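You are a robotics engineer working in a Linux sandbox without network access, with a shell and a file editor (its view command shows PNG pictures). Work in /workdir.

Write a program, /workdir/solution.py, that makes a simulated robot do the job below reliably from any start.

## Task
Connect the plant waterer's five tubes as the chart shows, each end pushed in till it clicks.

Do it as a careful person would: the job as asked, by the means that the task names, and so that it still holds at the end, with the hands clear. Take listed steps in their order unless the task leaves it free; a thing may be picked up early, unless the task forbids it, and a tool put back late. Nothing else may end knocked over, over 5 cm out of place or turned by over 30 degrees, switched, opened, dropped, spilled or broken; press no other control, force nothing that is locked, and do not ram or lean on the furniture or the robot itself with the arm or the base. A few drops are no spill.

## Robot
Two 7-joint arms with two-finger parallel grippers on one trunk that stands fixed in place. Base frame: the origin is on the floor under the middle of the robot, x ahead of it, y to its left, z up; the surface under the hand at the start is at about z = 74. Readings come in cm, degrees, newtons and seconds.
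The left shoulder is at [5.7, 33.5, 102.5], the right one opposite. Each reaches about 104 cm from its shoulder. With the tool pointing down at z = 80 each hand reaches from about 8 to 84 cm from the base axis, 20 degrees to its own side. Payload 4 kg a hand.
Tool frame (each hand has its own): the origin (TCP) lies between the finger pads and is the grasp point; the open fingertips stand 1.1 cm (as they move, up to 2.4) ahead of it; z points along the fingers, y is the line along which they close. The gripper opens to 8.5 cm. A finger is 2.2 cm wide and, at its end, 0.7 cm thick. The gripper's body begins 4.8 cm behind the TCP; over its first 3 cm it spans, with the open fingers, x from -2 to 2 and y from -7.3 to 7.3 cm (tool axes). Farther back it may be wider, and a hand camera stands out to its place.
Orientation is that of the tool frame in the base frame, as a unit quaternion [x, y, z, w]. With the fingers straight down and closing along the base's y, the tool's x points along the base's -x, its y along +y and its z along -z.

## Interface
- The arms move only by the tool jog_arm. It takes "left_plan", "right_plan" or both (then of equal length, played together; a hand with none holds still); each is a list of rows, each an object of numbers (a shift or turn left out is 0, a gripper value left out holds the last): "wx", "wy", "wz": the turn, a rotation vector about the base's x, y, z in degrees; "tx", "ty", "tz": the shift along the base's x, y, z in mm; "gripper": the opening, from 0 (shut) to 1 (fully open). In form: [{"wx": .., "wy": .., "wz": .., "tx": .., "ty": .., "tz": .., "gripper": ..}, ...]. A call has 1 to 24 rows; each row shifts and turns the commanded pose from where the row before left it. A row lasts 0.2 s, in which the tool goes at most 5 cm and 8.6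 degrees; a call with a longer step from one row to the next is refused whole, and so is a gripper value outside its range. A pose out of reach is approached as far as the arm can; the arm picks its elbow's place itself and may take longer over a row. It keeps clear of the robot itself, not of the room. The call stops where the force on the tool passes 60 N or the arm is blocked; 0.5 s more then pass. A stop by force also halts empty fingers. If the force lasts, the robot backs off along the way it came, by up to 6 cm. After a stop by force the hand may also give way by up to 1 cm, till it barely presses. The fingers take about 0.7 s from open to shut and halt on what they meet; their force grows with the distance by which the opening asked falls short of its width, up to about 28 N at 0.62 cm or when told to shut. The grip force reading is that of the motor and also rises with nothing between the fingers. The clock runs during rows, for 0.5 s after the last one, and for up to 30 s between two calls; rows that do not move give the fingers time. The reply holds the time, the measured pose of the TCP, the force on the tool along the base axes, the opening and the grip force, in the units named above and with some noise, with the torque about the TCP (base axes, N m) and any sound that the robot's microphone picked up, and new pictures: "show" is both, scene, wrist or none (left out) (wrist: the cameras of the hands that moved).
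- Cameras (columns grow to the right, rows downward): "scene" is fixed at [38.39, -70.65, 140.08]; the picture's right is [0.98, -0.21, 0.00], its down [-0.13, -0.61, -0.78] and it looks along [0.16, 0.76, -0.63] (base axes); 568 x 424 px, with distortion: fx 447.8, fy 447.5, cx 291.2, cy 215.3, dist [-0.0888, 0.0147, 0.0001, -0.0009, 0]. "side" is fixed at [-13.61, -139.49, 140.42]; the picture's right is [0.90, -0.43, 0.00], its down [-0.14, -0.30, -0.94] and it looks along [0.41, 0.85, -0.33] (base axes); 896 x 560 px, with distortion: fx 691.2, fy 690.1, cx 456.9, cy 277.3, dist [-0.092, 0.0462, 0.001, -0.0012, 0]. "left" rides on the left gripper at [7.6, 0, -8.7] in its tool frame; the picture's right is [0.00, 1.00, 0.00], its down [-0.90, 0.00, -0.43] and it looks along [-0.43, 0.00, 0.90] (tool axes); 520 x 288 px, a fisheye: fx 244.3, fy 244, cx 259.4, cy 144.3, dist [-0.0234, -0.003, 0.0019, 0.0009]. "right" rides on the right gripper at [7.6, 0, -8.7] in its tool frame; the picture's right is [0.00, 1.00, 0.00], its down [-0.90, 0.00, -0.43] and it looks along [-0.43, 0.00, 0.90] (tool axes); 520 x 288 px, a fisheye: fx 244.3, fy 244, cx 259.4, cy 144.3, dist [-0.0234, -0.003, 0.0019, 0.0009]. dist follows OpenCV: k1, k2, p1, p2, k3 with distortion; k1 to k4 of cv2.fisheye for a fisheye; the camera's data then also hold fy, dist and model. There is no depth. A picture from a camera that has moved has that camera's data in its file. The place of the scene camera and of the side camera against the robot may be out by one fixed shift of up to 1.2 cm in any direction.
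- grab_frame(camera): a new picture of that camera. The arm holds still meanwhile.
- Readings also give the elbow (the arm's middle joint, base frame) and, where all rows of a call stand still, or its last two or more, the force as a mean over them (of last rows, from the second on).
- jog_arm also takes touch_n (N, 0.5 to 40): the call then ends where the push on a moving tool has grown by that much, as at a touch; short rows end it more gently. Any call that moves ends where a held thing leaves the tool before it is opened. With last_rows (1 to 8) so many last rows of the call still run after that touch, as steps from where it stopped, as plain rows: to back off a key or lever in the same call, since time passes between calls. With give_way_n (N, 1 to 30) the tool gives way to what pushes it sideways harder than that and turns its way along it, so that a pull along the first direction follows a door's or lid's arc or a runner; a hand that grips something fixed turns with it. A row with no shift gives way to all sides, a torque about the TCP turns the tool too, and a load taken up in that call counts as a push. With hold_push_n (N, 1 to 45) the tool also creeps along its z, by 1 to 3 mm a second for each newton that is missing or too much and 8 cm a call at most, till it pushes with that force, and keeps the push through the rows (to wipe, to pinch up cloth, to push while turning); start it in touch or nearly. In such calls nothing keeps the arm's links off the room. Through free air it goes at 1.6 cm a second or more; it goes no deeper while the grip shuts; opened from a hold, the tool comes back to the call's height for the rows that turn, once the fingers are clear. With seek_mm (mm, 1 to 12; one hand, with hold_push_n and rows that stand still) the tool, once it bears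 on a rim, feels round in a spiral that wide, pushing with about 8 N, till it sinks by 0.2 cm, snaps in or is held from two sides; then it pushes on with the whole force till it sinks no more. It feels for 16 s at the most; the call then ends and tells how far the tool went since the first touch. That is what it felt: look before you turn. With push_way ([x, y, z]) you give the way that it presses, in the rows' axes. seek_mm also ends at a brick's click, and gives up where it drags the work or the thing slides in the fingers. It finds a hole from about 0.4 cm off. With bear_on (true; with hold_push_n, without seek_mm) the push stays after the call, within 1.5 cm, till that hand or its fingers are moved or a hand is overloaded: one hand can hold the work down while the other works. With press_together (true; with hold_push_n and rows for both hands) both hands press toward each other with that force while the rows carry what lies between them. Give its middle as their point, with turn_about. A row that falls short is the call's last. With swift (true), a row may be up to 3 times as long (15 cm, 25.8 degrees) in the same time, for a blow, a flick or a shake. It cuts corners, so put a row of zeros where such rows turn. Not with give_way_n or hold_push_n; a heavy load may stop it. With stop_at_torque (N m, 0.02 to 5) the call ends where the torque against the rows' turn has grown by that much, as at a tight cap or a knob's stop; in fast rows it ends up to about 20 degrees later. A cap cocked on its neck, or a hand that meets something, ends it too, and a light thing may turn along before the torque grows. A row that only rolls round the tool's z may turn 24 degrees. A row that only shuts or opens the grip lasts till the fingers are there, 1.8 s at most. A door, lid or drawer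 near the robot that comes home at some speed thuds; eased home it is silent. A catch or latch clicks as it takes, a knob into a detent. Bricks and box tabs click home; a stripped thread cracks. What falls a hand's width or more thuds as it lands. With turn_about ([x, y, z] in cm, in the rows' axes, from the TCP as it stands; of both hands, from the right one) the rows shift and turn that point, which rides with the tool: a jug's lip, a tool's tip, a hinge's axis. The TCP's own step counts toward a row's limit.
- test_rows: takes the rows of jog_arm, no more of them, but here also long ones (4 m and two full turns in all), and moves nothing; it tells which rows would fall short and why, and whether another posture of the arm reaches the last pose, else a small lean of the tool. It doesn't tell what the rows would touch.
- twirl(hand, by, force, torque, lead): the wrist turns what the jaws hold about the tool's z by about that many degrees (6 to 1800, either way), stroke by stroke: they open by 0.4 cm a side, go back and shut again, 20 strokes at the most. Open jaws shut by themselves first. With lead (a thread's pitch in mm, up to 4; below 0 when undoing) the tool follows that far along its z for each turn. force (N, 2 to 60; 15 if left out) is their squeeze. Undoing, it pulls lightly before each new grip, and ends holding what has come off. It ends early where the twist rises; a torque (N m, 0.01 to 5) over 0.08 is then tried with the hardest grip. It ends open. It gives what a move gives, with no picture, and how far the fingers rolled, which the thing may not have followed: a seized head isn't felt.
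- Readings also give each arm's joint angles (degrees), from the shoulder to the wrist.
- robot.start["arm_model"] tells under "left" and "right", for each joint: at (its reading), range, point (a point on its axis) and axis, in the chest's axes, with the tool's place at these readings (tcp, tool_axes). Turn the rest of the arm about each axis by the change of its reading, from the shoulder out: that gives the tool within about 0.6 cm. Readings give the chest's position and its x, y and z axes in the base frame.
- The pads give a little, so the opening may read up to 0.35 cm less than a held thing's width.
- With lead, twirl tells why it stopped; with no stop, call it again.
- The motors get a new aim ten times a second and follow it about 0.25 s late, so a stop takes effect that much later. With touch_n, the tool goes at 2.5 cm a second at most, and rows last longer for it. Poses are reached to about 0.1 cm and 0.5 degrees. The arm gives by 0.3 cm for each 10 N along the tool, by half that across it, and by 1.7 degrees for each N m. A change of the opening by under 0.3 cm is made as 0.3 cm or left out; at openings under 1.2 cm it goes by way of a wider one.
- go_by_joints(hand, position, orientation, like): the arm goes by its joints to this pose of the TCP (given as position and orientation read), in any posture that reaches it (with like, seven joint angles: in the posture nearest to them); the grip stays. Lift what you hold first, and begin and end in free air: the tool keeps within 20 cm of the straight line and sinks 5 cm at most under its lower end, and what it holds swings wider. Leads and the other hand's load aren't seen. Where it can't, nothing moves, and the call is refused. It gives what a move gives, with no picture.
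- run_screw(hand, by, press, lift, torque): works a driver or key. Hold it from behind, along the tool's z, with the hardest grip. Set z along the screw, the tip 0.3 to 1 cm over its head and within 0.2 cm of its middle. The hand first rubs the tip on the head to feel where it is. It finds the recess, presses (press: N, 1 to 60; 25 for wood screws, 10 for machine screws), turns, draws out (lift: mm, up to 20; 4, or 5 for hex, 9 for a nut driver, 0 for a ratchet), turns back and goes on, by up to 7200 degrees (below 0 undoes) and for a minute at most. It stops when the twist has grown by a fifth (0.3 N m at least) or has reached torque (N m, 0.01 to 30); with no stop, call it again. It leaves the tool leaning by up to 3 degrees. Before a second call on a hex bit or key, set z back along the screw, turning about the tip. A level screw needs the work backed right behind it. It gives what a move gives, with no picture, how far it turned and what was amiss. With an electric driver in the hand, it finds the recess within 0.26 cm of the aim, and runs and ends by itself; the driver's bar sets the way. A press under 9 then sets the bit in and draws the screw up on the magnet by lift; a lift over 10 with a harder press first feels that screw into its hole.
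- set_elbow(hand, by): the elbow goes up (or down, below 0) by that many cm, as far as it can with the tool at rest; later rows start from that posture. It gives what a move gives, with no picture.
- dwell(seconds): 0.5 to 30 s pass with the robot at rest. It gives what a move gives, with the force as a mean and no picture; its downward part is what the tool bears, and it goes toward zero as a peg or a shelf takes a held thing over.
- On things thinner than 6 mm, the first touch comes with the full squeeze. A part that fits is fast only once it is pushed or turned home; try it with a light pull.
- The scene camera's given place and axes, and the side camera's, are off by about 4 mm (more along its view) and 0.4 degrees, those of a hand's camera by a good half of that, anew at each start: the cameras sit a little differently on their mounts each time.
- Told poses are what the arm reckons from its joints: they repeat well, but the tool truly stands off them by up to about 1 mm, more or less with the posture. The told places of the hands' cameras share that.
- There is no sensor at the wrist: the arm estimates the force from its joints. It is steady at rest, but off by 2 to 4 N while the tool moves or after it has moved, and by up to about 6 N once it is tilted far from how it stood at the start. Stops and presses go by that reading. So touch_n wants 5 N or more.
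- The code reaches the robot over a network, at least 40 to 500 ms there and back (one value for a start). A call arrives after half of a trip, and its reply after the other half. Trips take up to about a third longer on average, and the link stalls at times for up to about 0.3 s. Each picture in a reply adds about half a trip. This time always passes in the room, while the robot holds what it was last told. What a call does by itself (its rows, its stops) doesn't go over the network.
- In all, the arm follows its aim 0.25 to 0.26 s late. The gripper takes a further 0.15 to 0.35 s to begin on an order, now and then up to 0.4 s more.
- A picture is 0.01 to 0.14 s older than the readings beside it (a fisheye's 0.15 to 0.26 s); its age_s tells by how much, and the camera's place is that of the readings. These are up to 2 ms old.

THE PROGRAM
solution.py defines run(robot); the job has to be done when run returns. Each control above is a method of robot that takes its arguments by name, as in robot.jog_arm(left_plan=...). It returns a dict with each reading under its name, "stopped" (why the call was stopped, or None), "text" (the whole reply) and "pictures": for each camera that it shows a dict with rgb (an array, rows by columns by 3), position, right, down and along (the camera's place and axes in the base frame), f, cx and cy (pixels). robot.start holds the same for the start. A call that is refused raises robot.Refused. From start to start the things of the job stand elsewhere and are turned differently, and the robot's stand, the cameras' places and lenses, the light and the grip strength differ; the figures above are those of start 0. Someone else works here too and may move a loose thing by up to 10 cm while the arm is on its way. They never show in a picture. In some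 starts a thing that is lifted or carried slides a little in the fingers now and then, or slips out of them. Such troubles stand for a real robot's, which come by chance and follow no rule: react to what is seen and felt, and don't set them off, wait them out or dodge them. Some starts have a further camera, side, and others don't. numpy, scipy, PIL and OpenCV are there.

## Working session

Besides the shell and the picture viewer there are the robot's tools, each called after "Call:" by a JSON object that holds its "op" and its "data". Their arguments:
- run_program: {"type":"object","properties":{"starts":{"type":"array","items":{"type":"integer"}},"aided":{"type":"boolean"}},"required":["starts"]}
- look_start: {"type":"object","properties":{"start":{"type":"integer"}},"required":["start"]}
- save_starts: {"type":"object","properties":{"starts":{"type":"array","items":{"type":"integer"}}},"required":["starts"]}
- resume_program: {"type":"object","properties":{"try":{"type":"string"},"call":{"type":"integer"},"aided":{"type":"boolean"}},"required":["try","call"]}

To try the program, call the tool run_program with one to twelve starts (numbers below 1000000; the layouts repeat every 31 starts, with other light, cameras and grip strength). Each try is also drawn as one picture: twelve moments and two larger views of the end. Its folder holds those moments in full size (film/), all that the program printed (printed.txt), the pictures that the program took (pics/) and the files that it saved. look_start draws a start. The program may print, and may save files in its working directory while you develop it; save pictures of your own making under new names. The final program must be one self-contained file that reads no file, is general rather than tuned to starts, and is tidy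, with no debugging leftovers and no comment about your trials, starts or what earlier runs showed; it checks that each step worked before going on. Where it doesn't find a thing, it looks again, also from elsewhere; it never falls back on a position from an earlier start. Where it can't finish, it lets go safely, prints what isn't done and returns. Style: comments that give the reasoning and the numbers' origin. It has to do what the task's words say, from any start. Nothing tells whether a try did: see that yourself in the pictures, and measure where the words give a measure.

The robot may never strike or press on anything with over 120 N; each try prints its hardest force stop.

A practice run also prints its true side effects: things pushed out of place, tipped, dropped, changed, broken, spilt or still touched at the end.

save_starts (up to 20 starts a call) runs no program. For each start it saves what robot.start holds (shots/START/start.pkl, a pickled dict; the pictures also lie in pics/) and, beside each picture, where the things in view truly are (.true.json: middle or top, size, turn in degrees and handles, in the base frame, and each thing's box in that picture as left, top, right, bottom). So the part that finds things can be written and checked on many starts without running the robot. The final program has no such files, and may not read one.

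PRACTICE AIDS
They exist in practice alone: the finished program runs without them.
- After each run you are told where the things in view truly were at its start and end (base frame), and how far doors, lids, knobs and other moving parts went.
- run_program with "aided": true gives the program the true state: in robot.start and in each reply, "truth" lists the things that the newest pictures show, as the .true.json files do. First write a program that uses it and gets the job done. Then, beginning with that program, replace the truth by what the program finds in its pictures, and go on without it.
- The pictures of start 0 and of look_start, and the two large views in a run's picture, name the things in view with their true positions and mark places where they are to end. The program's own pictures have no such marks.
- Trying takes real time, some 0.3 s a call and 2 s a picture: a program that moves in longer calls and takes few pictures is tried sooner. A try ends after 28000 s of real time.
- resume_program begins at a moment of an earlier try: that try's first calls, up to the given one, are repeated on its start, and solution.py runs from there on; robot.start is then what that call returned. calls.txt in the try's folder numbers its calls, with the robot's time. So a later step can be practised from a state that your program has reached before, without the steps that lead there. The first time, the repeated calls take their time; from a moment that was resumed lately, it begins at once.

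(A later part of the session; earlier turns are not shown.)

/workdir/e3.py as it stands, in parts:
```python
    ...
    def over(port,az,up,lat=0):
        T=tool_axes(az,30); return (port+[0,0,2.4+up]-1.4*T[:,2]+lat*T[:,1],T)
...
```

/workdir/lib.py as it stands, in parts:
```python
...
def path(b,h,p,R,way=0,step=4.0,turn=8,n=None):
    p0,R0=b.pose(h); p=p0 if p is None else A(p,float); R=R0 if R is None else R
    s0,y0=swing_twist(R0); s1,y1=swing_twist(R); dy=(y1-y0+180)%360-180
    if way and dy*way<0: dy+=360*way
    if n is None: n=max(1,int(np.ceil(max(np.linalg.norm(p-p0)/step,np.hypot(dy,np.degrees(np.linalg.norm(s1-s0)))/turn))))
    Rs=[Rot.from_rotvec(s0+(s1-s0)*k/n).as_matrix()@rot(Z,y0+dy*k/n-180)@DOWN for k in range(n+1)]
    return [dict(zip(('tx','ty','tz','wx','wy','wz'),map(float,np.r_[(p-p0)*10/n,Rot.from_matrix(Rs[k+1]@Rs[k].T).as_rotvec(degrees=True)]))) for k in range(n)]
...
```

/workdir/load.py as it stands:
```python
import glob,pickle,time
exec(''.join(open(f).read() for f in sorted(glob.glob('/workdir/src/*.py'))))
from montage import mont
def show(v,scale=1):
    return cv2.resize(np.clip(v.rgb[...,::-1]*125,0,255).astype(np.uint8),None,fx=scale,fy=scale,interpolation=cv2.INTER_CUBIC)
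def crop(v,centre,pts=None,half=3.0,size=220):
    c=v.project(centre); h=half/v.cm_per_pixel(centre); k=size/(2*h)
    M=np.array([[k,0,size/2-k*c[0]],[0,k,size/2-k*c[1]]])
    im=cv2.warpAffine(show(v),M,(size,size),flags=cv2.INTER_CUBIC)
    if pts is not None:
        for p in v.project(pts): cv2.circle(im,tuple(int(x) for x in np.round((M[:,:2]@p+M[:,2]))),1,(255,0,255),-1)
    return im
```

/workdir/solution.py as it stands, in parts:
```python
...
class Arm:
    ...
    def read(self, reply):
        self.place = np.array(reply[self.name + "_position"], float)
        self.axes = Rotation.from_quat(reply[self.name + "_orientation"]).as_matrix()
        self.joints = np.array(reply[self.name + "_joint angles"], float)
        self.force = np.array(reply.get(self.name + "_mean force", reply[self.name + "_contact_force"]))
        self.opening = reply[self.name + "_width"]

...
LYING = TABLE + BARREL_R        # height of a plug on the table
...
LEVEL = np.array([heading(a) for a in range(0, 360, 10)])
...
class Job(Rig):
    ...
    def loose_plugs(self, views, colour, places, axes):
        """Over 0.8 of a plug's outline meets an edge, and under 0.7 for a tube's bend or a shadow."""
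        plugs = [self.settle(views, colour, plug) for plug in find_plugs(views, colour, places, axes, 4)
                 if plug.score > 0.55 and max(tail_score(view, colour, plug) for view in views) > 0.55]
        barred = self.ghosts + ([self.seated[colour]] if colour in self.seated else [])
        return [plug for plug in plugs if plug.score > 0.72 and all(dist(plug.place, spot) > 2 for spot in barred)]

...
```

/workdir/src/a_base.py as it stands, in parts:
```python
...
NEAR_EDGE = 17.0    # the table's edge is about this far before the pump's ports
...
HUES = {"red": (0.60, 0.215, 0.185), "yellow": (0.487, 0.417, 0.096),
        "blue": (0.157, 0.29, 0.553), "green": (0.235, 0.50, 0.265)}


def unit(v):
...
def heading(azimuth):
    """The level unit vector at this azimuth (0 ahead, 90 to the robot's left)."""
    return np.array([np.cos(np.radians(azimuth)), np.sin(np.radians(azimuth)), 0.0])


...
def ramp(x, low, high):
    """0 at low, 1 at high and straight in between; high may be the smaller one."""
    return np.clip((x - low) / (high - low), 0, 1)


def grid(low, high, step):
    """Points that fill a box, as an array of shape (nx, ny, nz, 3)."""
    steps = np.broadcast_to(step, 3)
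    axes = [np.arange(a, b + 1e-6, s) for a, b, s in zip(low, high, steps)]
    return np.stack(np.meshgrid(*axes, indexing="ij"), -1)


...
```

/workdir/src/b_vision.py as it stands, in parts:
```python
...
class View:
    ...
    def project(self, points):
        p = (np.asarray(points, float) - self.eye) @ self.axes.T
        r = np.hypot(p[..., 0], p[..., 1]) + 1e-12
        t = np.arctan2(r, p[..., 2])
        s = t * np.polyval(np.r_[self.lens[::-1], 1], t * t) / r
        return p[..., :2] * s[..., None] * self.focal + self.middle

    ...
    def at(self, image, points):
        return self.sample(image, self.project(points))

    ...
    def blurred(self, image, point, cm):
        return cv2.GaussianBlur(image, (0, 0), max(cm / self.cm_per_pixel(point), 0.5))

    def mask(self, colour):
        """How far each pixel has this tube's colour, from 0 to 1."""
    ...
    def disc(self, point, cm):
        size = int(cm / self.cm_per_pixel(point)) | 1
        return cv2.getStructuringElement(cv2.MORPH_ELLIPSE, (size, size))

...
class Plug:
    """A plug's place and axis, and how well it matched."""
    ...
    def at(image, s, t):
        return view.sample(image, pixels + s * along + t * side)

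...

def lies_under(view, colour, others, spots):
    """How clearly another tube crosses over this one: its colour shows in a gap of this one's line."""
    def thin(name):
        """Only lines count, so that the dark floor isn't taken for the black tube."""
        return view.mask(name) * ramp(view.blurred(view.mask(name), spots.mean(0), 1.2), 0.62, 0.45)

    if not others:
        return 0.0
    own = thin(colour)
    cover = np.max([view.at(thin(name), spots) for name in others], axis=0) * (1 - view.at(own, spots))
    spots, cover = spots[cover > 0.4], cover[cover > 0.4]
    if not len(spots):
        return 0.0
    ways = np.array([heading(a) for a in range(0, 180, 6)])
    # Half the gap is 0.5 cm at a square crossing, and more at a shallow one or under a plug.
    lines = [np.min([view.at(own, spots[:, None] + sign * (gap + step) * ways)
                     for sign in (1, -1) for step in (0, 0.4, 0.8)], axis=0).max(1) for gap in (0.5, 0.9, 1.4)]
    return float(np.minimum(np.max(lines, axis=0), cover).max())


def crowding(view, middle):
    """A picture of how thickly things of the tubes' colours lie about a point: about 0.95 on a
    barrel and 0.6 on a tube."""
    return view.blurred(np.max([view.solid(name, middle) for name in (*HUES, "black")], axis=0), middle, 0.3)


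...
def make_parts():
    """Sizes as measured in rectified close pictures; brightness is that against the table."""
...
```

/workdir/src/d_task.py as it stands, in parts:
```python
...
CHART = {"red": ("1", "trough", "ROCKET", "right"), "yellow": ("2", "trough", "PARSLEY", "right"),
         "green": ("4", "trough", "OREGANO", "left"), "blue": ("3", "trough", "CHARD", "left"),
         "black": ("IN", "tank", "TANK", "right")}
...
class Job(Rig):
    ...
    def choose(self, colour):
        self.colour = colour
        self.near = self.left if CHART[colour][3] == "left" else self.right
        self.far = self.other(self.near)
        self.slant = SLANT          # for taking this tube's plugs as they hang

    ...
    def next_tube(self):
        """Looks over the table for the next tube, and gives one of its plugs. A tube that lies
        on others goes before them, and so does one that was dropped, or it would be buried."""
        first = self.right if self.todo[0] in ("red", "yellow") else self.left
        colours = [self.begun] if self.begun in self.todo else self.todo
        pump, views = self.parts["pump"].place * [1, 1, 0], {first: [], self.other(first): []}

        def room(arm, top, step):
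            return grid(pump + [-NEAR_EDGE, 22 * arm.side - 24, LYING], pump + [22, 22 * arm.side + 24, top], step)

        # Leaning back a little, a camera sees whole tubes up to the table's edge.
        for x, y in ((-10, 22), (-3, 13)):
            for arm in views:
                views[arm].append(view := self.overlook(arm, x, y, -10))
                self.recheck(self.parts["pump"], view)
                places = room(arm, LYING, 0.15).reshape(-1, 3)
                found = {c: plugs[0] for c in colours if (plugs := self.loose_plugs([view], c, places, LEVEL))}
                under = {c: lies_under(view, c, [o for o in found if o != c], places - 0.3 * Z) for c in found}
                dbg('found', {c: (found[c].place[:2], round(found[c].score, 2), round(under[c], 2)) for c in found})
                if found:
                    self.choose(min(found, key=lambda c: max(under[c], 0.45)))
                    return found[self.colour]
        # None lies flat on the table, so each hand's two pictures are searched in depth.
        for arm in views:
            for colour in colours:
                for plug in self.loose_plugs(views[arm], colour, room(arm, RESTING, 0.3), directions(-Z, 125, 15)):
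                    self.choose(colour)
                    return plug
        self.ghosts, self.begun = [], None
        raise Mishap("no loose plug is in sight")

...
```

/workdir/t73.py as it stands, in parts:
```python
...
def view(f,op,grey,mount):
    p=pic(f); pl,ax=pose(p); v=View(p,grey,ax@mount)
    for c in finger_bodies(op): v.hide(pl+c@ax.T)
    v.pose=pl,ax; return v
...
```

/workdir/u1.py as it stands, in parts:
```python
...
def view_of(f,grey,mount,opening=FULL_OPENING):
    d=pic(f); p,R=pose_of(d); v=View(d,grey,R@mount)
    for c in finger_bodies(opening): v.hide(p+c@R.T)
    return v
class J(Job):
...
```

View /tmp/z.png

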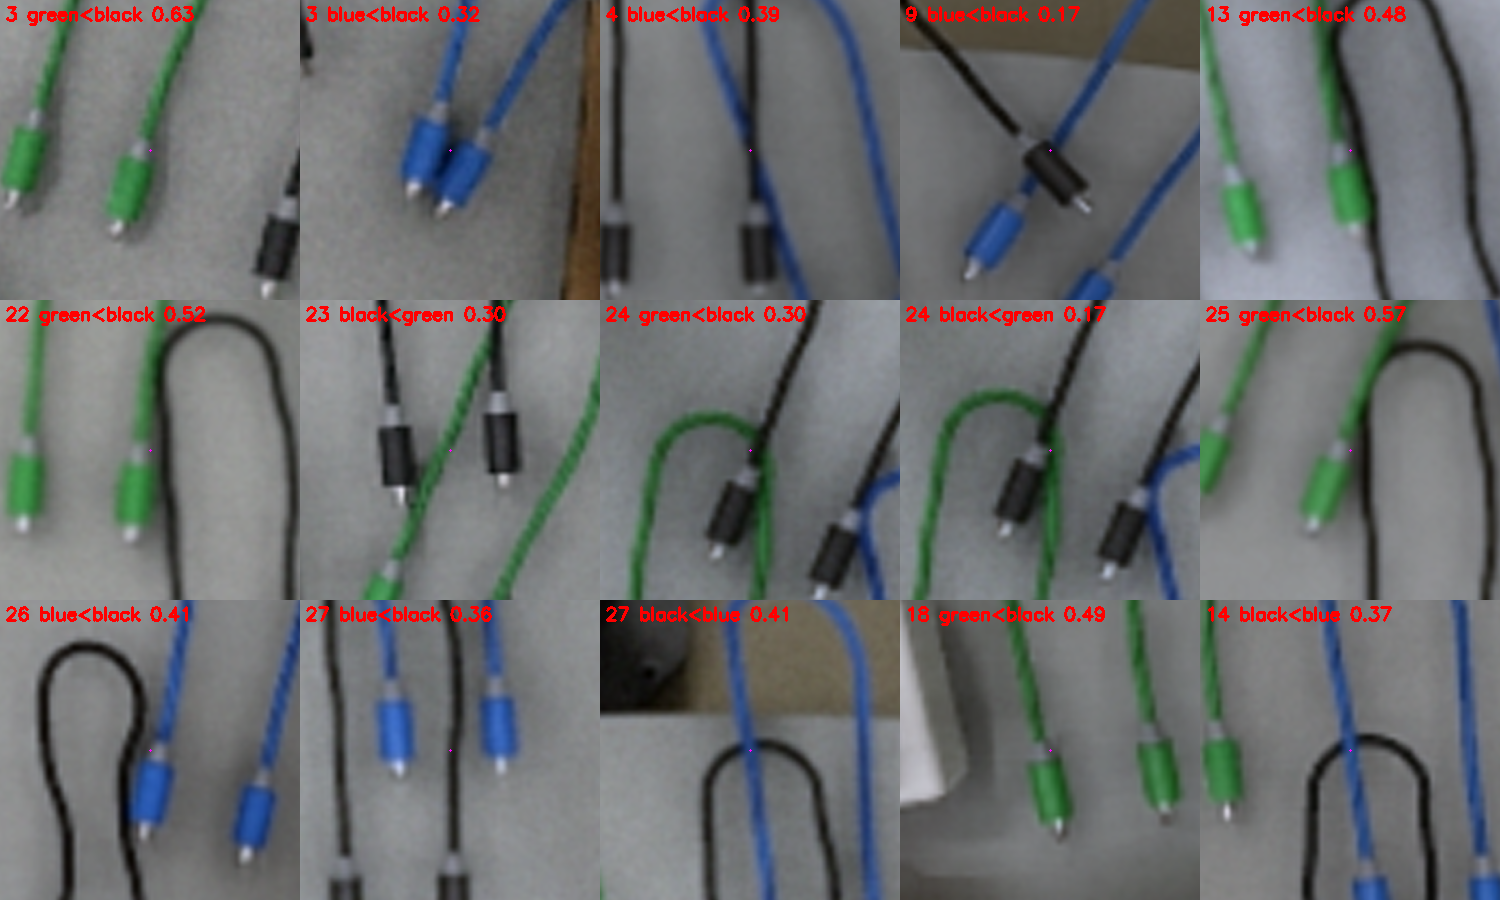

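```bash
cd /workdir && cp -r src old/src_047 && cp solution.py old/final_047.py && python3 - <<'E'
import re
p='src/b_vision.py'; s=open(p).read()
a=s.index('def lies_under'); b=s.index('def crowding')
s=s[:a]+'''def lies_under(view, colour, other, spots, plugs):
    """How clearly the other tube crosses over this one, whose plugs are given: 0.3 to 0.6 where it
    does, by how much of this one's line it blots out.

    Blur mixes the colours at a crossing, so each pixel is split into shares of table and tubes.
    The upper tube keeps its share there, and only the lower one loses it.
    """
    middle = spots.mean(0)
    rgb = cv2.GaussianBlur(view.rgb, (0, 0), 0.5) - 1
    mix = np.array([SHADES[name] * 3 * np.array(HUES.get(name, [1 / 3] * 3)) for name in (colour, other)]) - 1
    shares = (rgb @ np.linalg.pinv(mix)).astype(np.float32)
    pure = ramp(np.linalg.norm(rgb - shares @ mix, axis=-1), 0.3, 0.15) * view.free     # no third colour
    # What is wider than a plug, such as a shadow or the dark floor, is taken off.
    own, cover = cv2.split(cv2.morphologyEx(shares, cv2.MORPH_TOPHAT, view.disc(middle, 2.2)))
    line, cover = (np.float32(share * pure * ramp(view.blurred(view.mask(name), middle, 0.5), 0, 0.08))
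                   for share, name in ((own, colour), (cover, other)))
    spots = spots[(view.at(cover, spots) > 0.4) & (view.at(view.blurred(line, middle, 1.0), spots) > 0.04)]
    for plug in plugs:              # its grey cone is a break in the line, too
        spots = spots[np.linalg.norm(spots - plug.place, axis=1) > 2.7]
    if not len(spots):
        return 0.0
    ways = np.array([heading(a) for a in range(0, 180, 6)])
    # Half the break is 0.5 cm at a square crossing, and more at a shallow one or under a plug.
    ends = np.max([np.min([view.at(line, spots[:, None] + sign * (gap + step) * ways)
                           for sign in (1, -1) for step in (0, 0.4, 0.8)], axis=0) for gap in (0.5, 0.9, 1.4)], axis=0)
    # A line that only bends round the other tube still shows beside the spot.
    beside = np.max([view.at(own, spots[:, None] + t * np.cross(Z, ways)) for t in np.linspace(-0.6, 0.6, 9)], axis=0)
    return float((np.minimum(ends, 0.7) - beside).max())


'''+s[b:]
open(p,'w').write(s)
p='src/a_base.py'; s=open(p).read()
s=s.replace('''"green": (0.235, 0.50, 0.265)}
''','''"green": (0.235, 0.50, 0.265)}
SHADES = {"red": 0.63, "yellow": 0.87, "blue": 0.7, "green": 0.53, "black": 0.25}   # brightness against the table
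''')
open(p,'w').write(s)
E
cat > u8.py <<'E'
from u1 import *
import collections,sys,os
from multiprocessing import Pool
cv2.setNumThreads(1)
rows=pickle.load(open('tmp/over.pkl','rb'))
cache=pickle.load(open('tmp/plugs.pkl','rb')) if os.path.exists('tmp/plugs.pkl') else {}
def one(r):
    run,lay,hand,side,f,grey=r
    v=view_of(f,grey,np.zeros(3)); pump=np.array([v.eye[0]+10,v.eye[1]-22*side,0])
    places=grid(pump+[-NEAR_EDGE,22*side-24,LYING],pump+[22,22*side+24,LYING],0.15).reshape(-1,3)
    cs=('green','blue','black') if hand=='left' else('red','yellow')
    pl=cache.get(f) or {c:[p.place for p in J().loose_plugs([v],c,places,LEVEL)] for c in cs}
    t=time.time()
    x={(a,b):lies_under(v,a,b,places-0.3*Z,[Plug(p,X) for p in pl[a]]) for a in cs for b in cs if a!=b}
    return x,pl,time.time()-t
if __name__=='__main__':
    seen=set(); sel=[]
    for r in rows:
        if r[2]==sys.argv[1] and r[0] not in seen and (len(sys.argv)<3 or r[0][:3]>=sys.argv[2]): seen.add(r[0]); sel.append(r)
    with Pool(2) as p: res=p.map(one,sel,chunksize=2)
    by=collections.defaultdict(list)
    for r,(x,pl,t) in zip(sel,res): by[r[1]].append(x); cache[r[4]]=pl
    pickle.dump(cache,open('tmp/plugs.pkl','wb')); print(len(sel),'time',max(t for *_,t in res))
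    for lay in sorted(by):
        for k in by[lay][0]:
            vals=[x[k] for x in by[lay]]
            if max(vals)>0.08: print(lay,f'{k[0]}<{k[1]}',np.array(vals))
E
time python3 u8.py left
```

```text
126 time 0.7141313552856445
0 green<black [ 0.    0.13  0.   -0.19 -0.14]
3 black<green [0.16 0.   0.   0.   0.03 0.  ]
4 blue<black [0.31 0.39]
4 black<blue [0.63 0.68]
9 blue<black [0.11 0.17 0.11]
10 blue<black [0.57 0.56 0.58 0.53 0.51]
11 black<green [ 0.1   0.17 -0.01 -0.   -0.    0.01]
14 black<blue [0.34 0.28 0.39]
19 green<blue [0.58 0.62 0.11 0.56 0.22]
19 black<green [0.09 0.   0.13 0.02 0.13]
19 black<blue [0.49 0.54 0.56 0.62 0.62]
23 green<black [0.45 0.52 0.52 0.65]
24 green<black [0.23 0.24 0.3 ]
25 black<green [0.18 0.07 0.02 0.  ]
27 black<blue [0.41 0.42 0.59]
real	2m2.413s
user	3m55.653s
sys	0m5.483s
```

```bash
cd /workdir && cat > u9.py <<'E'
from u1 import *
import collections,sys,os
from multiprocessing import Pool
cv2.setNumThreads(1)
rows=pickle.load(open('tmp/over.pkl','rb')); cache=pickle.load(open('tmp/plugs.pkl','rb'))
def variants(view, colour, other, spots, plugs):
    middle = spots.mean(0)
    rgb = cv2.GaussianBlur(view.rgb, (0, 0), 0.5) - 1
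    mix = np.array([SHADES[name] * 3 * np.array(HUES.get(name, [1 / 3] * 3)) for name in (colour, other)]) - 1
    shares = (rgb @ np.linalg.pinv(mix)).astype(np.float32)
    out=[]
    for pr,cv in(((0.3,0.15),0.4),((0.45,0.25),0.35)):
        pure = ramp(np.linalg.norm(rgb - shares @ mix, axis=-1), *pr) * view.free
        own, cover = cv2.split(cv2.morphologyEx(shares, cv2.MORPH_TOPHAT, view.disc(middle, 2.2)))
        line, cover = (np.float32(share * pure * ramp(view.blurred(view.mask(name), middle, 0.5), 0, 0.08)) for share, name in ((own, colour), (cover, other)))
        sp = spots[(view.at(cover, spots) > cv) & (view.at(view.blurred(line, middle, 1.0), spots) > 0.04)]
        for p in plugs: sp = sp[np.linalg.norm(sp - p, axis=1) > 2.7]
        if not len(sp): out+=[0,0]; continue
        ways = np.array([heading(a) for a in range(0, 180, 6)])
        beside = np.max([view.at(own, sp[:, None] + t * np.cross(Z, ways)) for t in np.linspace(-0.6, 0.6, 9)], axis=0)
        for steps,gaps in(((0,0.4,0.8),(0.5,0.9,1.4)),((0,0.4),(0.6,1.0,1.4))):
            ends = np.min([np.max([np.min([view.at(line, sp[:, None] + sign * (gap + step) * ways) for step in steps],axis=0) for gap in gaps],axis=0) for sign in(1,-1)],axis=0)
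            out.append(float((np.minimum(ends, 0.7) - beside).max()))
    return out
def one(r):
    run,lay,hand,side,f,grey=r
    v=view_of(f,grey,np.zeros(3)); pump=np.array([v.eye[0]+10,v.eye[1]-22*side,0])
    places=grid(pump+[-NEAR_EDGE,22*side-24,LYING],pump+[22,22*side+24,LYING],0.15).reshape(-1,3)
    cs=('green','blue','black'); pl=cache[f]
    return {(a,b):variants(v,a,b,places-0.3*Z,pl[a]) for a in cs for b in cs if a!=b}
TRUE={4:['black<blue','blue<black'],9:['blue<black'],10:['blue<black'],14:['black<blue'],19:['green<blue','green<black','black<blue'],23:['green<black'],24:['green<black'],27:['black<blue']}
if __name__=='__main__':
    sel=[r for r in rows if r[4] in cache]
    with Pool(2) as p: res=p.map(one,sel,chunksize=2)
    by=collections.defaultdict(list)
    for r,x in zip(sel,res): by[r[1]].append(x)
    for lay in sorted(by):
        for k in by[lay][0]:
            vals=np.array([x[k] for x in by[lay]]); n=f'{k[0]}<{k[1]}'
            if n in TRUE.get(lay,[]): print('TRUE ',lay,n,'min',vals.min(0))
            elif vals.max()>0.14: print('false',lay,n,'max',vals.max(0))
E
time python3 u9.py
```

```text
false 0 black<green max [0.05 0.15 0.07 0.18]
false 1 black<green max [0.08 0.15 0.09 0.16]
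false 3 black<green max [0.17 0.3  0.17 0.31]
TRUE  4 blue<black min [0.31 0.32 0.31 0.32]
TRUE  4 black<blue min [0.63 0.63 0.63 0.63]
false 5 black<green max [0.   0.12 0.08 0.15]
false 8 black<green max [0.   0.08 0.02 0.15]
TRUE  9 blue<black min [0.13 0.2  0.13 0.2 ]
false 9 black<green max [0.   0.   0.05 0.17]
TRUE  10 blue<black min [0.52 0.55 0.52 0.55]
false 11 black<green max [0.17 0.5  0.17 0.5 ]
false 14 black<green max [0.05 0.15 0.1  0.15]
TRUE  14 black<blue min [0.28 0.43 0.28 0.43]
false 17 black<green max [0.   0.   0.   0.17]
TRUE  19 green<blue min [0.13 0.32 0.48 0.49]
TRUE  19 green<black min [0.01 0.1  0.02 0.15]
false 19 black<green max [0.15 0.15 0.15 0.15]
TRUE  19 black<blue min [0.49 0.53 0.49 0.53]
TRUE  23 green<black min [0.45 0.45 0.45 0.45]
TRUE  24 green<black min [0.23 0.4  0.23 0.4 ]
false 25 black<green max [0.18 0.3  0.18 0.3 ]
TRUE  27 black<blue min [0.41 0.56 0.41 0.56]
false 29 black<green max [0.05 0.18 0.11 0.24]
real	1m13.183s
user	2m23.726s
sys	0m1.042s
```

```bash
cd /workdir && python3 - <<'E'
p='src/b_vision.py'; s=open(p).read()
def rep(a,b):
    global s
    assert s.count(a)==1,a
    s=s.replace(a,b)
rep('''whose plugs are given: 0.3 to 0.6 where it
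    does, by how much of this one's line it blots out.
''','''whose plugs are given. It is the share
    that this one's line loses there: about 0.5 under a tube and 0.2 under a plug.
''')
rep('axis=-1), 0.3, 0.15) * view.free     # no third colour','axis=-1), 0.45, 0.25) * view.free    # no third colour')
rep('(view.at(cover, spots) > 0.4) &','(view.at(cover, spots) > 0.35) &')
rep('''    # Half the break is 0.5 cm at a square crossing, and more at a shallow one or under a plug.
    ends = np.max([np.min([view.at(line, spots[:, None] + sign * (gap + step) * ways)
                           for sign in (1, -1) for step in (0, 0.4, 0.8)], axis=0) for gap in (0.5, 0.9, 1.4)], axis=0)
''','''    # The line goes on 0.6 cm from the middle of a square crossing, and later at a shallow one.
    rays = np.array([[view.at(line, spots[:, None] + sign * reach * ways) for reach in (0.6, 1.0, 1.4, 1.8)]
                     for sign in (1, -1)])
    ends = np.minimum(rays[:, 1:], rays[:, :-1]).max(1).min(0)
''')
open(p,'w').write(s)
p='src/d_task.py'; s=open(p).read()
rep('''                found = {c: plugs[0] for c in colours if (plugs := self.loose_plugs([view], c, places, LEVEL))}
                under = {c: lies_under(view, c, [o for o in found if o != c], places - 0.3 * Z) for c in found}
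                dbg('found', {c: (found[c].place[:2], round(found[c].score, 2), round(under[c], 2)) for c in found})
                if found:
                    self.choose(min(found, key=lambda c: max(under[c], 0.45)))
                    return found[self.colour]
''','''                found = {c: plugs for c in colours if (plugs := self.loose_plugs([view], c, places, LEVEL))}
                # Scores up to 0.15 are noise and count alike, which leaves the chart's order.
                under = {c: max([0.15] + [lies_under(view, c, o, places - 0.3 * Z, found[c]) for o in found if o != c])
                         for c in found}
                dbg('found', {c: (found[c][0].place[:2], round(under[c], 2)) for c in found})
                if found:
                    self.choose(min(under, key=under.get))
                    return found[self.colour][0]
''')
rep('''A tube that lies
        on others goes before them, and so does one that was dropped, or it would be buried."""''','''A tube that lies
        on another goes first, or it would be carried off with that one. So does one that was
        dropped, or it would be buried."""''')
open(p,'w').write(s)
E
python3 final.py
cat > u10.py <<'E'
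# the real next_tube on logged pictures
from u1 import *
import collections,sys
from multiprocessing import Pool
cv2.setNumThreads(1)
rows=pickle.load(open('tmp/over.pkl','rb'))
LOG=[]
import load
def dbg(*a): LOG.append(a)
load.dbg=dbg
class A:
    def __init__(s,side): s.side=side
def one(r):
    run,lay,hand,side,f,grey,todo=r
    v=view_of(f,grey,np.zeros(3)); j=J(); j.parts=make_parts(); j.parts['pump'].place=np.array([v.eye[0]+10,v.eye[1]-22*side,79.0])
    j.left,j.right=A(1),A(-1); j.todo=list(todo); j.begun=None
    j.overlook=lambda *a:v; j.recheck=lambda *a:None
    LOG.clear(); p=j.next_tube()
    return j.colour,{c:u for c,(q,u) in LOG[0][1].items() if u>0.15}
if __name__=='__main__':
    per=collections.defaultdict(list)
    for r in rows:
        if r[0][:3]>='043': per[r[0],r[2]].append(r)
    sel=[]
    for (run,hand),rs in per.items():
        if hand=='right': sel.append(rs[0]+(list(CHART),))
        elif rs[0][1] in(3,4,9,10,11,13,14,19,20,22,23,24,25,26,27): sel+=[r+(['green','blue','black'],) for r in rs[:2]]
    with Pool(2) as p: res=p.map(one,sel,chunksize=2)
    for r,x in sorted(zip(sel,res),key=lambda t:(t[0][2],t[0][1])):
        if r[2]=='left' or x!=('red',{}): print(r[2],r[1],r[0],r[4].split('/')[-1][:3],x)
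E
time python3 u10.py
```

```text
unused in port_outline {'_view'}
unused def run
1476 lines
left 3 043_start220 190 ('green', {})
left 3 043_start220 270 ('blue', {})
left 3 045_start93003 191 ('green', {})
left 3 045_start93003 271 ('blue', {})
left 3 046_start93003 192 ('green', {})
left 3 046_start93003 272 ('blue', {})
left 3 047_start217034 192 ('green', {})
left 3 047_start217034 257 ('green', {})
left 4 043_start221 193 ('green', {'blue': 0.41, 'black': 0.68})
left 4 043_start221 273 ('blue', {'blue': 0.4, 'black': 0.6})
left 9 043_start226 191 ('green', {'blue': 0.32, 'black': 0.17})
left 9 043_start226 271 ('black', {'blue': 0.36})
left 9 045_start558009 191 ('green', {'blue': 0.3})
left 9 045_start558009 271 ('black', {'blue': 0.28})
left 10 043_start227 192 ('green', {'blue': 0.56})
left 10 043_start227 273 ('black', {'blue': 0.56})
left 10 047_start496196 191 ('green', {'blue': 0.55})
left 10 047_start496196 272 ('black', {'blue': 0.57})
left 11 044_start616074 191 ('green', {})
left 11 044_start616074 272 ('blue', {})
left 13 043_start230 189 ('green', {})
left 13 043_start230 272 ('green', {})
left 13 045_start186013 191 ('green', {})
left 13 045_start186013 272 ('blue', {})
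left 13 047_start248075 190 ('green', {})
left 13 047_start248075 205 ('green', {})
left 14 043_start231 192 ('green', {'black': 0.58})
left 14 043_start231 271 ('blue', {'black': 0.64})
left 19 043_start236 190 ('blue', {'green': 0.57, 'black': 0.63})
left 19 043_start236 271 ('black', {'green': 0.36})
left 19 045_start310019 192 ('blue', {'green': 0.59, 'black': 0.66})
left 19 045_start310019 273 ('black', {'green': 0.47})
left 20 044_start18961 190 ('green', {})
left 20 044_start18961 271 ('blue', {})
left 20 047_start682268 187 ('green', {})
left 20 047_start682268 268 ('blue', {})
left 22 045_start155022 190 ('green', {})
left 22 045_start155022 271 ('green', {'black': 0.18})
left 22 047_start961394 193 ('green', {})
left 22 047_start961394 274 ('green', {})
left 23 045_start279023 189 ('blue', {'green': 0.65})
left 23 045_start279023 270 ('black', {'green': 0.61})
left 24 045_start403024 189 ('blue', {'green': 0.42})
left 24 045_start403024 270 ('black', {'green': 0.5})
left 24 047_start713303 189 ('blue', {'green': 0.41})
left 24 047_start713303 272 ('black', {'green': 0.33})
left 25 043_start211 191 ('green', {'black': 0.2})
left 25 043_start211 272 ('green', {'black': 0.28})
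left 25 045_start434025 192 ('green', {'black': 0.27})
left 25 045_start434025 273 ('green', {'black': 0.29})
left 26 045_start527026 190 ('green', {})
left 26 045_start527026 270 ('blue', {})
left 27 045_start651027 192 ('green', {'black': 0.56})
left 27 045_start651027 273 ('blue', {'black': 0.45})
left 27 047_start806337 189 ('green', {'black': 0.64})
left 27 047_start806337 270 ('blue', {'black': 0.62})
right 1 044_start133952 018 ('red', {'yellow': 0.51})
right 19 043_start236 017 ('red', {'red': 0.17, 'yellow': 0.39})
right 19 045_start310019 016 ('red', {'yellow': 0.42})
right 25 043_start211 018 ('yellow', {'red': 0.52, 'yellow': 0.44})
right 25 045_start434025 017 ('yellow', {'red': 0.53, 'yellow': 0.41})
real	1m24.111s
user	2m42.690s
sys	0m3.159s
```

```bash
cd /workdir && cat > u11.py <<'E'
from u1 import *
import importlib.util
sp=importlib.util.spec_from_file_location('o','old/final_047.py'); o=importlib.util.module_from_spec(sp); sp.loader.exec_module(o)
rows=pickle.load(open('tmp/over.pkl','rb')); out=[]
for run in('044_start133952','043_start236','043_start211','045_start434025'):
    r=[r for r in rows if r[0]==run and r[2]=='right'][0]; v=view_of(r[4],r[5],np.zeros(3)); pump=np.array([v.eye[0]+10,v.eye[1]+22,0])
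    places=grid(pump+[-NEAR_EDGE,-46,LYING],pump+[22,2,LYING],0.15).reshape(-1,3)-0.3*Z
    print(run,'old red<yellow',o.lies_under(v,'red',['yellow'],places),'yellow<red',o.lies_under(v,'yellow',['red'],places))
    g=grid(pump+[-22,-37,74.4],pump+[12,-9,74.4],0.07)[:,:,0]
    out.append(np.clip(cv2.remap(v.rgb,v.project(g).astype(np.float32),None,cv2.INTER_CUBIC)*150,0,255).astype(np.uint8)[:480,:400,::-1])
cv2.imwrite('/tmp/z.png',np.hstack(out))
E
python3 u11.py
```

```text
044_start133952 old red<yellow 0.6881168484687805 yellow<red 0.7931606769561768
043_start236 old red<yellow 0.20118087530136108 yellow<red 0.6571875214576721
043_start211 old red<yellow 0.762220025062561 yellow<red 0.8201281428337097
045_start434025 old red<yellow 0.7265310287475586 yellow<red 0.8745532631874084
```

View /tmp/z.png

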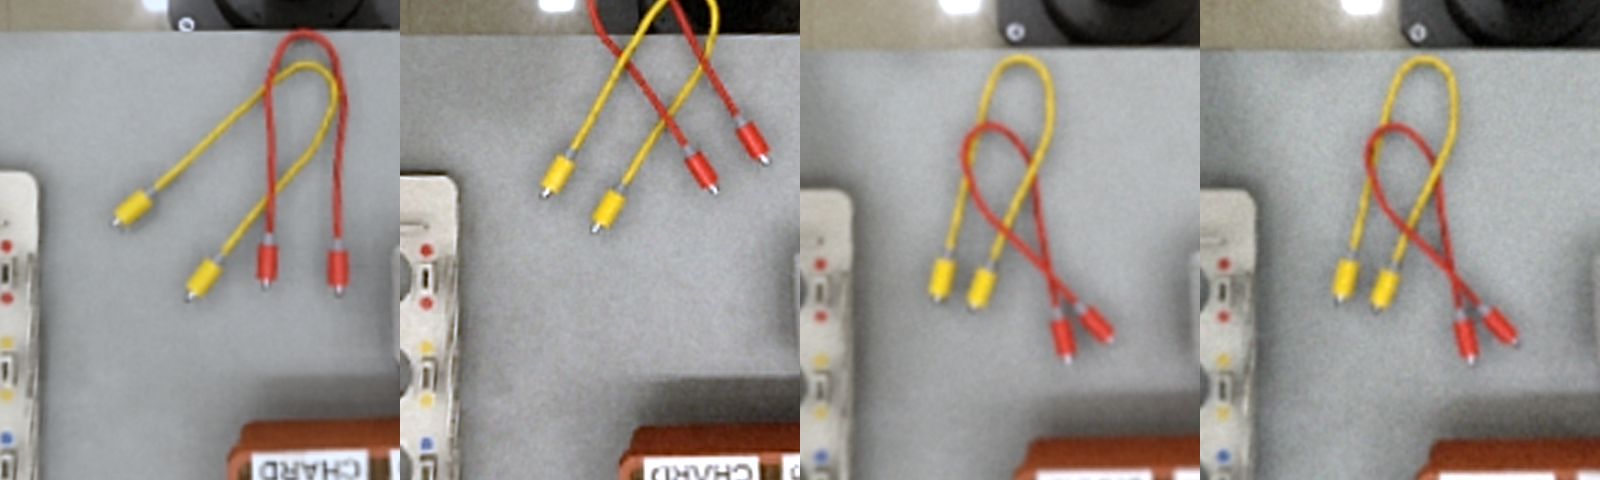

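```bash
cd /workdir && python3 - <<'E'
p='src/b_vision.py'; s=open(p).read()
def rep(a,b):
    global s
    assert s.count(a)==1,a
    s=s.replace(a,b)
rep('''    """How clearly the other tube crosses over this one, whose plugs are given. It is the share
    that this one's line loses there: about 0.5 under a tube and 0.2 under a plug.
''','''    """How much the other tube lies over this one, whose plugs are given. Each crossing adds the
    share that this one's line loses there: about 0.5 under a tube and 0.25 under a plug.
''')
rep('''    return float((np.minimum(ends, 0.7) - beside).max())
''','''    losses, total = (np.minimum(ends, 0.7) - beside).max(1), 0.0
    while losses.max() > 0.15:      # less is grain
        total += float(losses.max())
        losses[np.linalg.norm(spots - spots[losses.argmax()], axis=1) < 2.5] = 0
    return total
''')
open(p,'w').write(s)
p='src/d_task.py'; s=open(p).read()
rep('''                # Scores up to 0.15 are noise and count alike, which leaves the chart's order.
                under = {c: max([0.15] + [lies_under(view, c, o, places - 0.3 * Z, found[c]) for o in found if o != c])
                         for c in found}
''','''                under = {c: sum(lies_under(view, c, o, places - 0.3 * Z, found[c]) for o in found if o != c)
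                         for c in found}
''')
open(p,'w').write(s)
E
python3 final.py; time python3 u10.py | awk '$4!="" {print}' | grep -v "{})"
```

```text
unused in port_outline {'_view'}
unused def run
1479 lines
left 4 043_start221 193 ('green', {'blue': 0.41, 'black': 0.68})
left 4 043_start221 273 ('blue', {'blue': 0.4, 'black': 0.6})
left 9 043_start226 191 ('green', {'blue': 0.32, 'black': 0.17})
left 9 043_start226 271 ('black', {'blue': 0.36})
left 9 045_start558009 191 ('green', {'blue': 0.3})
left 9 045_start558009 271 ('black', {'blue': 0.28})
left 10 043_start227 192 ('green', {'blue': 0.99})
left 10 043_start227 273 ('black', {'blue': 1.02})
left 10 047_start496196 191 ('green', {'blue': 0.93})
left 10 047_start496196 272 ('black', {'blue': 0.88})
left 14 043_start231 192 ('green', {'black': 0.58})
left 14 043_start231 271 ('blue', {'black': 0.64})
left 19 043_start236 190 ('blue', {'green': 1.41, 'black': 0.63})
left 19 043_start236 271 ('black', {'green': 0.36})
left 19 045_start310019 192 ('blue', {'green': 1.21, 'black': 1.44})
left 19 045_start310019 273 ('black', {'green': 0.47})
left 22 045_start155022 271 ('green', {'black': 0.18})
left 23 045_start279023 189 ('blue', {'green': 0.65})
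left 23 045_start279023 270 ('black', {'green': 0.61})
left 24 045_start403024 189 ('blue', {'green': 0.42})
left 24 045_start403024 270 ('black', {'green': 0.5})
left 24 047_start713303 189 ('blue', {'green': 0.41})
left 24 047_start713303 272 ('black', {'green': 0.33})
left 25 043_start211 191 ('green', {'black': 0.2})
left 25 043_start211 272 ('green', {'black': 0.28})
left 25 045_start434025 192 ('green', {'black': 0.27})
left 25 045_start434025 273 ('green', {'black': 0.29})
left 27 045_start651027 192 ('green', {'black': 0.56})
left 27 045_start651027 273 ('blue', {'black': 0.45})
left 27 047_start806337 189 ('green', {'black': 0.64})
left 27 047_start806337 270 ('blue', {'black': 0.62})
right 1 044_start133952 018 ('red', {'yellow': 0.86})
right 19 043_start236 017 ('red', {'red': 0.17, 'yellow': 0.39})
right 19 045_start310019 016 ('red', {'yellow': 0.42})
right 25 043_start211 018 ('red', {'red': 1.0, 'yellow': 1.06})
right 25 045_start434025 017 ('red', {'red': 0.99, 'yellow': 1.12})
real	1m21.412s
user	2m38.171s
sys	0m2.622s
```

```bash
cd /workdir && cp solution.py old/final_048.py && cp -r src old/src_048 && python3 -m py_compile solution.py && diff old/final_047.py solution.py
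```

```text
34a35
> SHADES = {"red": 0.63, "yellow": 0.87, "blue": 0.7, "green": 0.53, "black": 0.25}   # brightness against the table
387,391c388,390
< def lies_under(view, colour, others, spots):
<     """How clearly another tube crosses over this one: its colour shows in a gap of this one's line."""
<     def thin(name):
<         """Only lines count, so that the dark floor isn't taken for the black tube."""
<         return view.mask(name) * ramp(view.blurred(view.mask(name), spots.mean(0), 1.2), 0.62, 0.45)
---
> def lies_under(view, colour, other, spots, plugs):
>     """How much the other tube lies over this one, whose plugs are given. Each crossing adds the
>     share that this one's line loses there: about 0.5 under a tube and 0.25 under a plug.
393,397c392,406
<     if not others:
<         return 0.0
<     own = thin(colour)
<     cover = np.max([view.at(thin(name), spots) for name in others], axis=0) * (1 - view.at(own, spots))
<     spots, cover = spots[cover > 0.4], cover[cover > 0.4]
---
>     Blur mixes the colours at a crossing, so each pixel is split into shares of table and tubes.
>     The upper tube keeps its share there, and only the lower one loses it.
>     """
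>     middle = spots.mean(0)
>     rgb = cv2.GaussianBlur(view.rgb, (0, 0), 0.5) - 1
>     mix = np.array([SHADES[name] * 3 * np.array(HUES.get(name, [1 / 3] * 3)) for name in (colour, other)]) - 1
>     shares = (rgb @ np.linalg.pinv(mix)).astype(np.float32)
>     pure = ramp(np.linalg.norm(rgb - shares @ mix, axis=-1), 0.45, 0.25) * view.free    # no third colour
>     # What is wider than a plug, such as a shadow or the dark floor, is taken off.
>     own, cover = cv2.split(cv2.morphologyEx(shares, cv2.MORPH_TOPHAT, view.disc(middle, 2.2)))
>     line, cover = (np.float32(share * pure * ramp(view.blurred(view.mask(name), middle, 0.5), 0, 0.08))
>                    for share, name in ((own, colour), (cover, other)))
>     spots = spots[(view.at(cover, spots) > 0.35) & (view.at(view.blurred(line, middle, 1.0), spots) > 0.04)]
>     for plug in plugs:              # its grey cone is a break in the line, too
>         spots = spots[np.linalg.norm(spots - plug.place, axis=1) > 2.7]
401,404c410,420
<     # Half the gap is 0.5 cm at a square crossing, and more at a shallow one or under a plug.
<     lines = [np.min([view.at(own, spots[:, None] + sign * (gap + step) * ways)
<                      for sign in (1, -1) for step in (0, 0.4, 0.8)], axis=0).max(1) for gap in (0.5, 0.9, 1.4)]
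<     return float(np.minimum(np.max(lines, axis=0), cover).max())
---
>     # The line goes on 0.6 cm from the middle of a square crossing, and later at a shallow one.
>     rays = np.array([[view.at(line, spots[:, None] + sign * reach * ways) for reach in (0.6, 1.0, 1.4, 1.8)]
>                      for sign in (1, -1)])
>     ends = np.minimum(rays[:, 1:], rays[:, :-1]).max(1).min(0)
>     # A line that only bends round the other tube still shows beside the spot.
>     beside = np.max([view.at(own, spots[:, None] + t * np.cross(Z, ways)) for t in np.linspace(-0.6, 0.6, 9)], axis=0)
>     losses, total = (np.minimum(ends, 0.7) - beside).max(1), 0.0
>     while losses.max() > 0.15:      # less is grain
>         total += float(losses.max())
>         losses[np.linalg.norm(spots - spots[losses.argmax()], axis=1) < 2.5] = 0
>     return total
1031c1047,1048
<         on others goes before them, and so does one that was dropped, or it would be buried."""
---
>         on another goes first, or it would be carried off with that one. So does one that was
>         dropped, or it would be buried."""
1045,1046c1062,1064
<                 found = {c: plugs[0] for c in colours if (plugs := self.loose_plugs([view], c, places, LEVEL))}
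<                 under = {c: lies_under(view, c, [o for o in found if o != c], places - 0.3 * Z) for c in found}
---
>                 found = {c: plugs for c in colours if (plugs := self.loose_plugs([view], c, places, LEVEL))}
>                 under = {c: sum(lies_under(view, c, o, places - 0.3 * Z, found[c]) for o in found if o != c)
>                          for c in found}
1048,1049c1066,1067
<                     self.choose(min(found, key=lambda c: max(under[c], 0.45)))
<                     return found[self.colour]
---
>                     self.choose(min(under, key=under.get))
>                     return found[self.colour][0]
```

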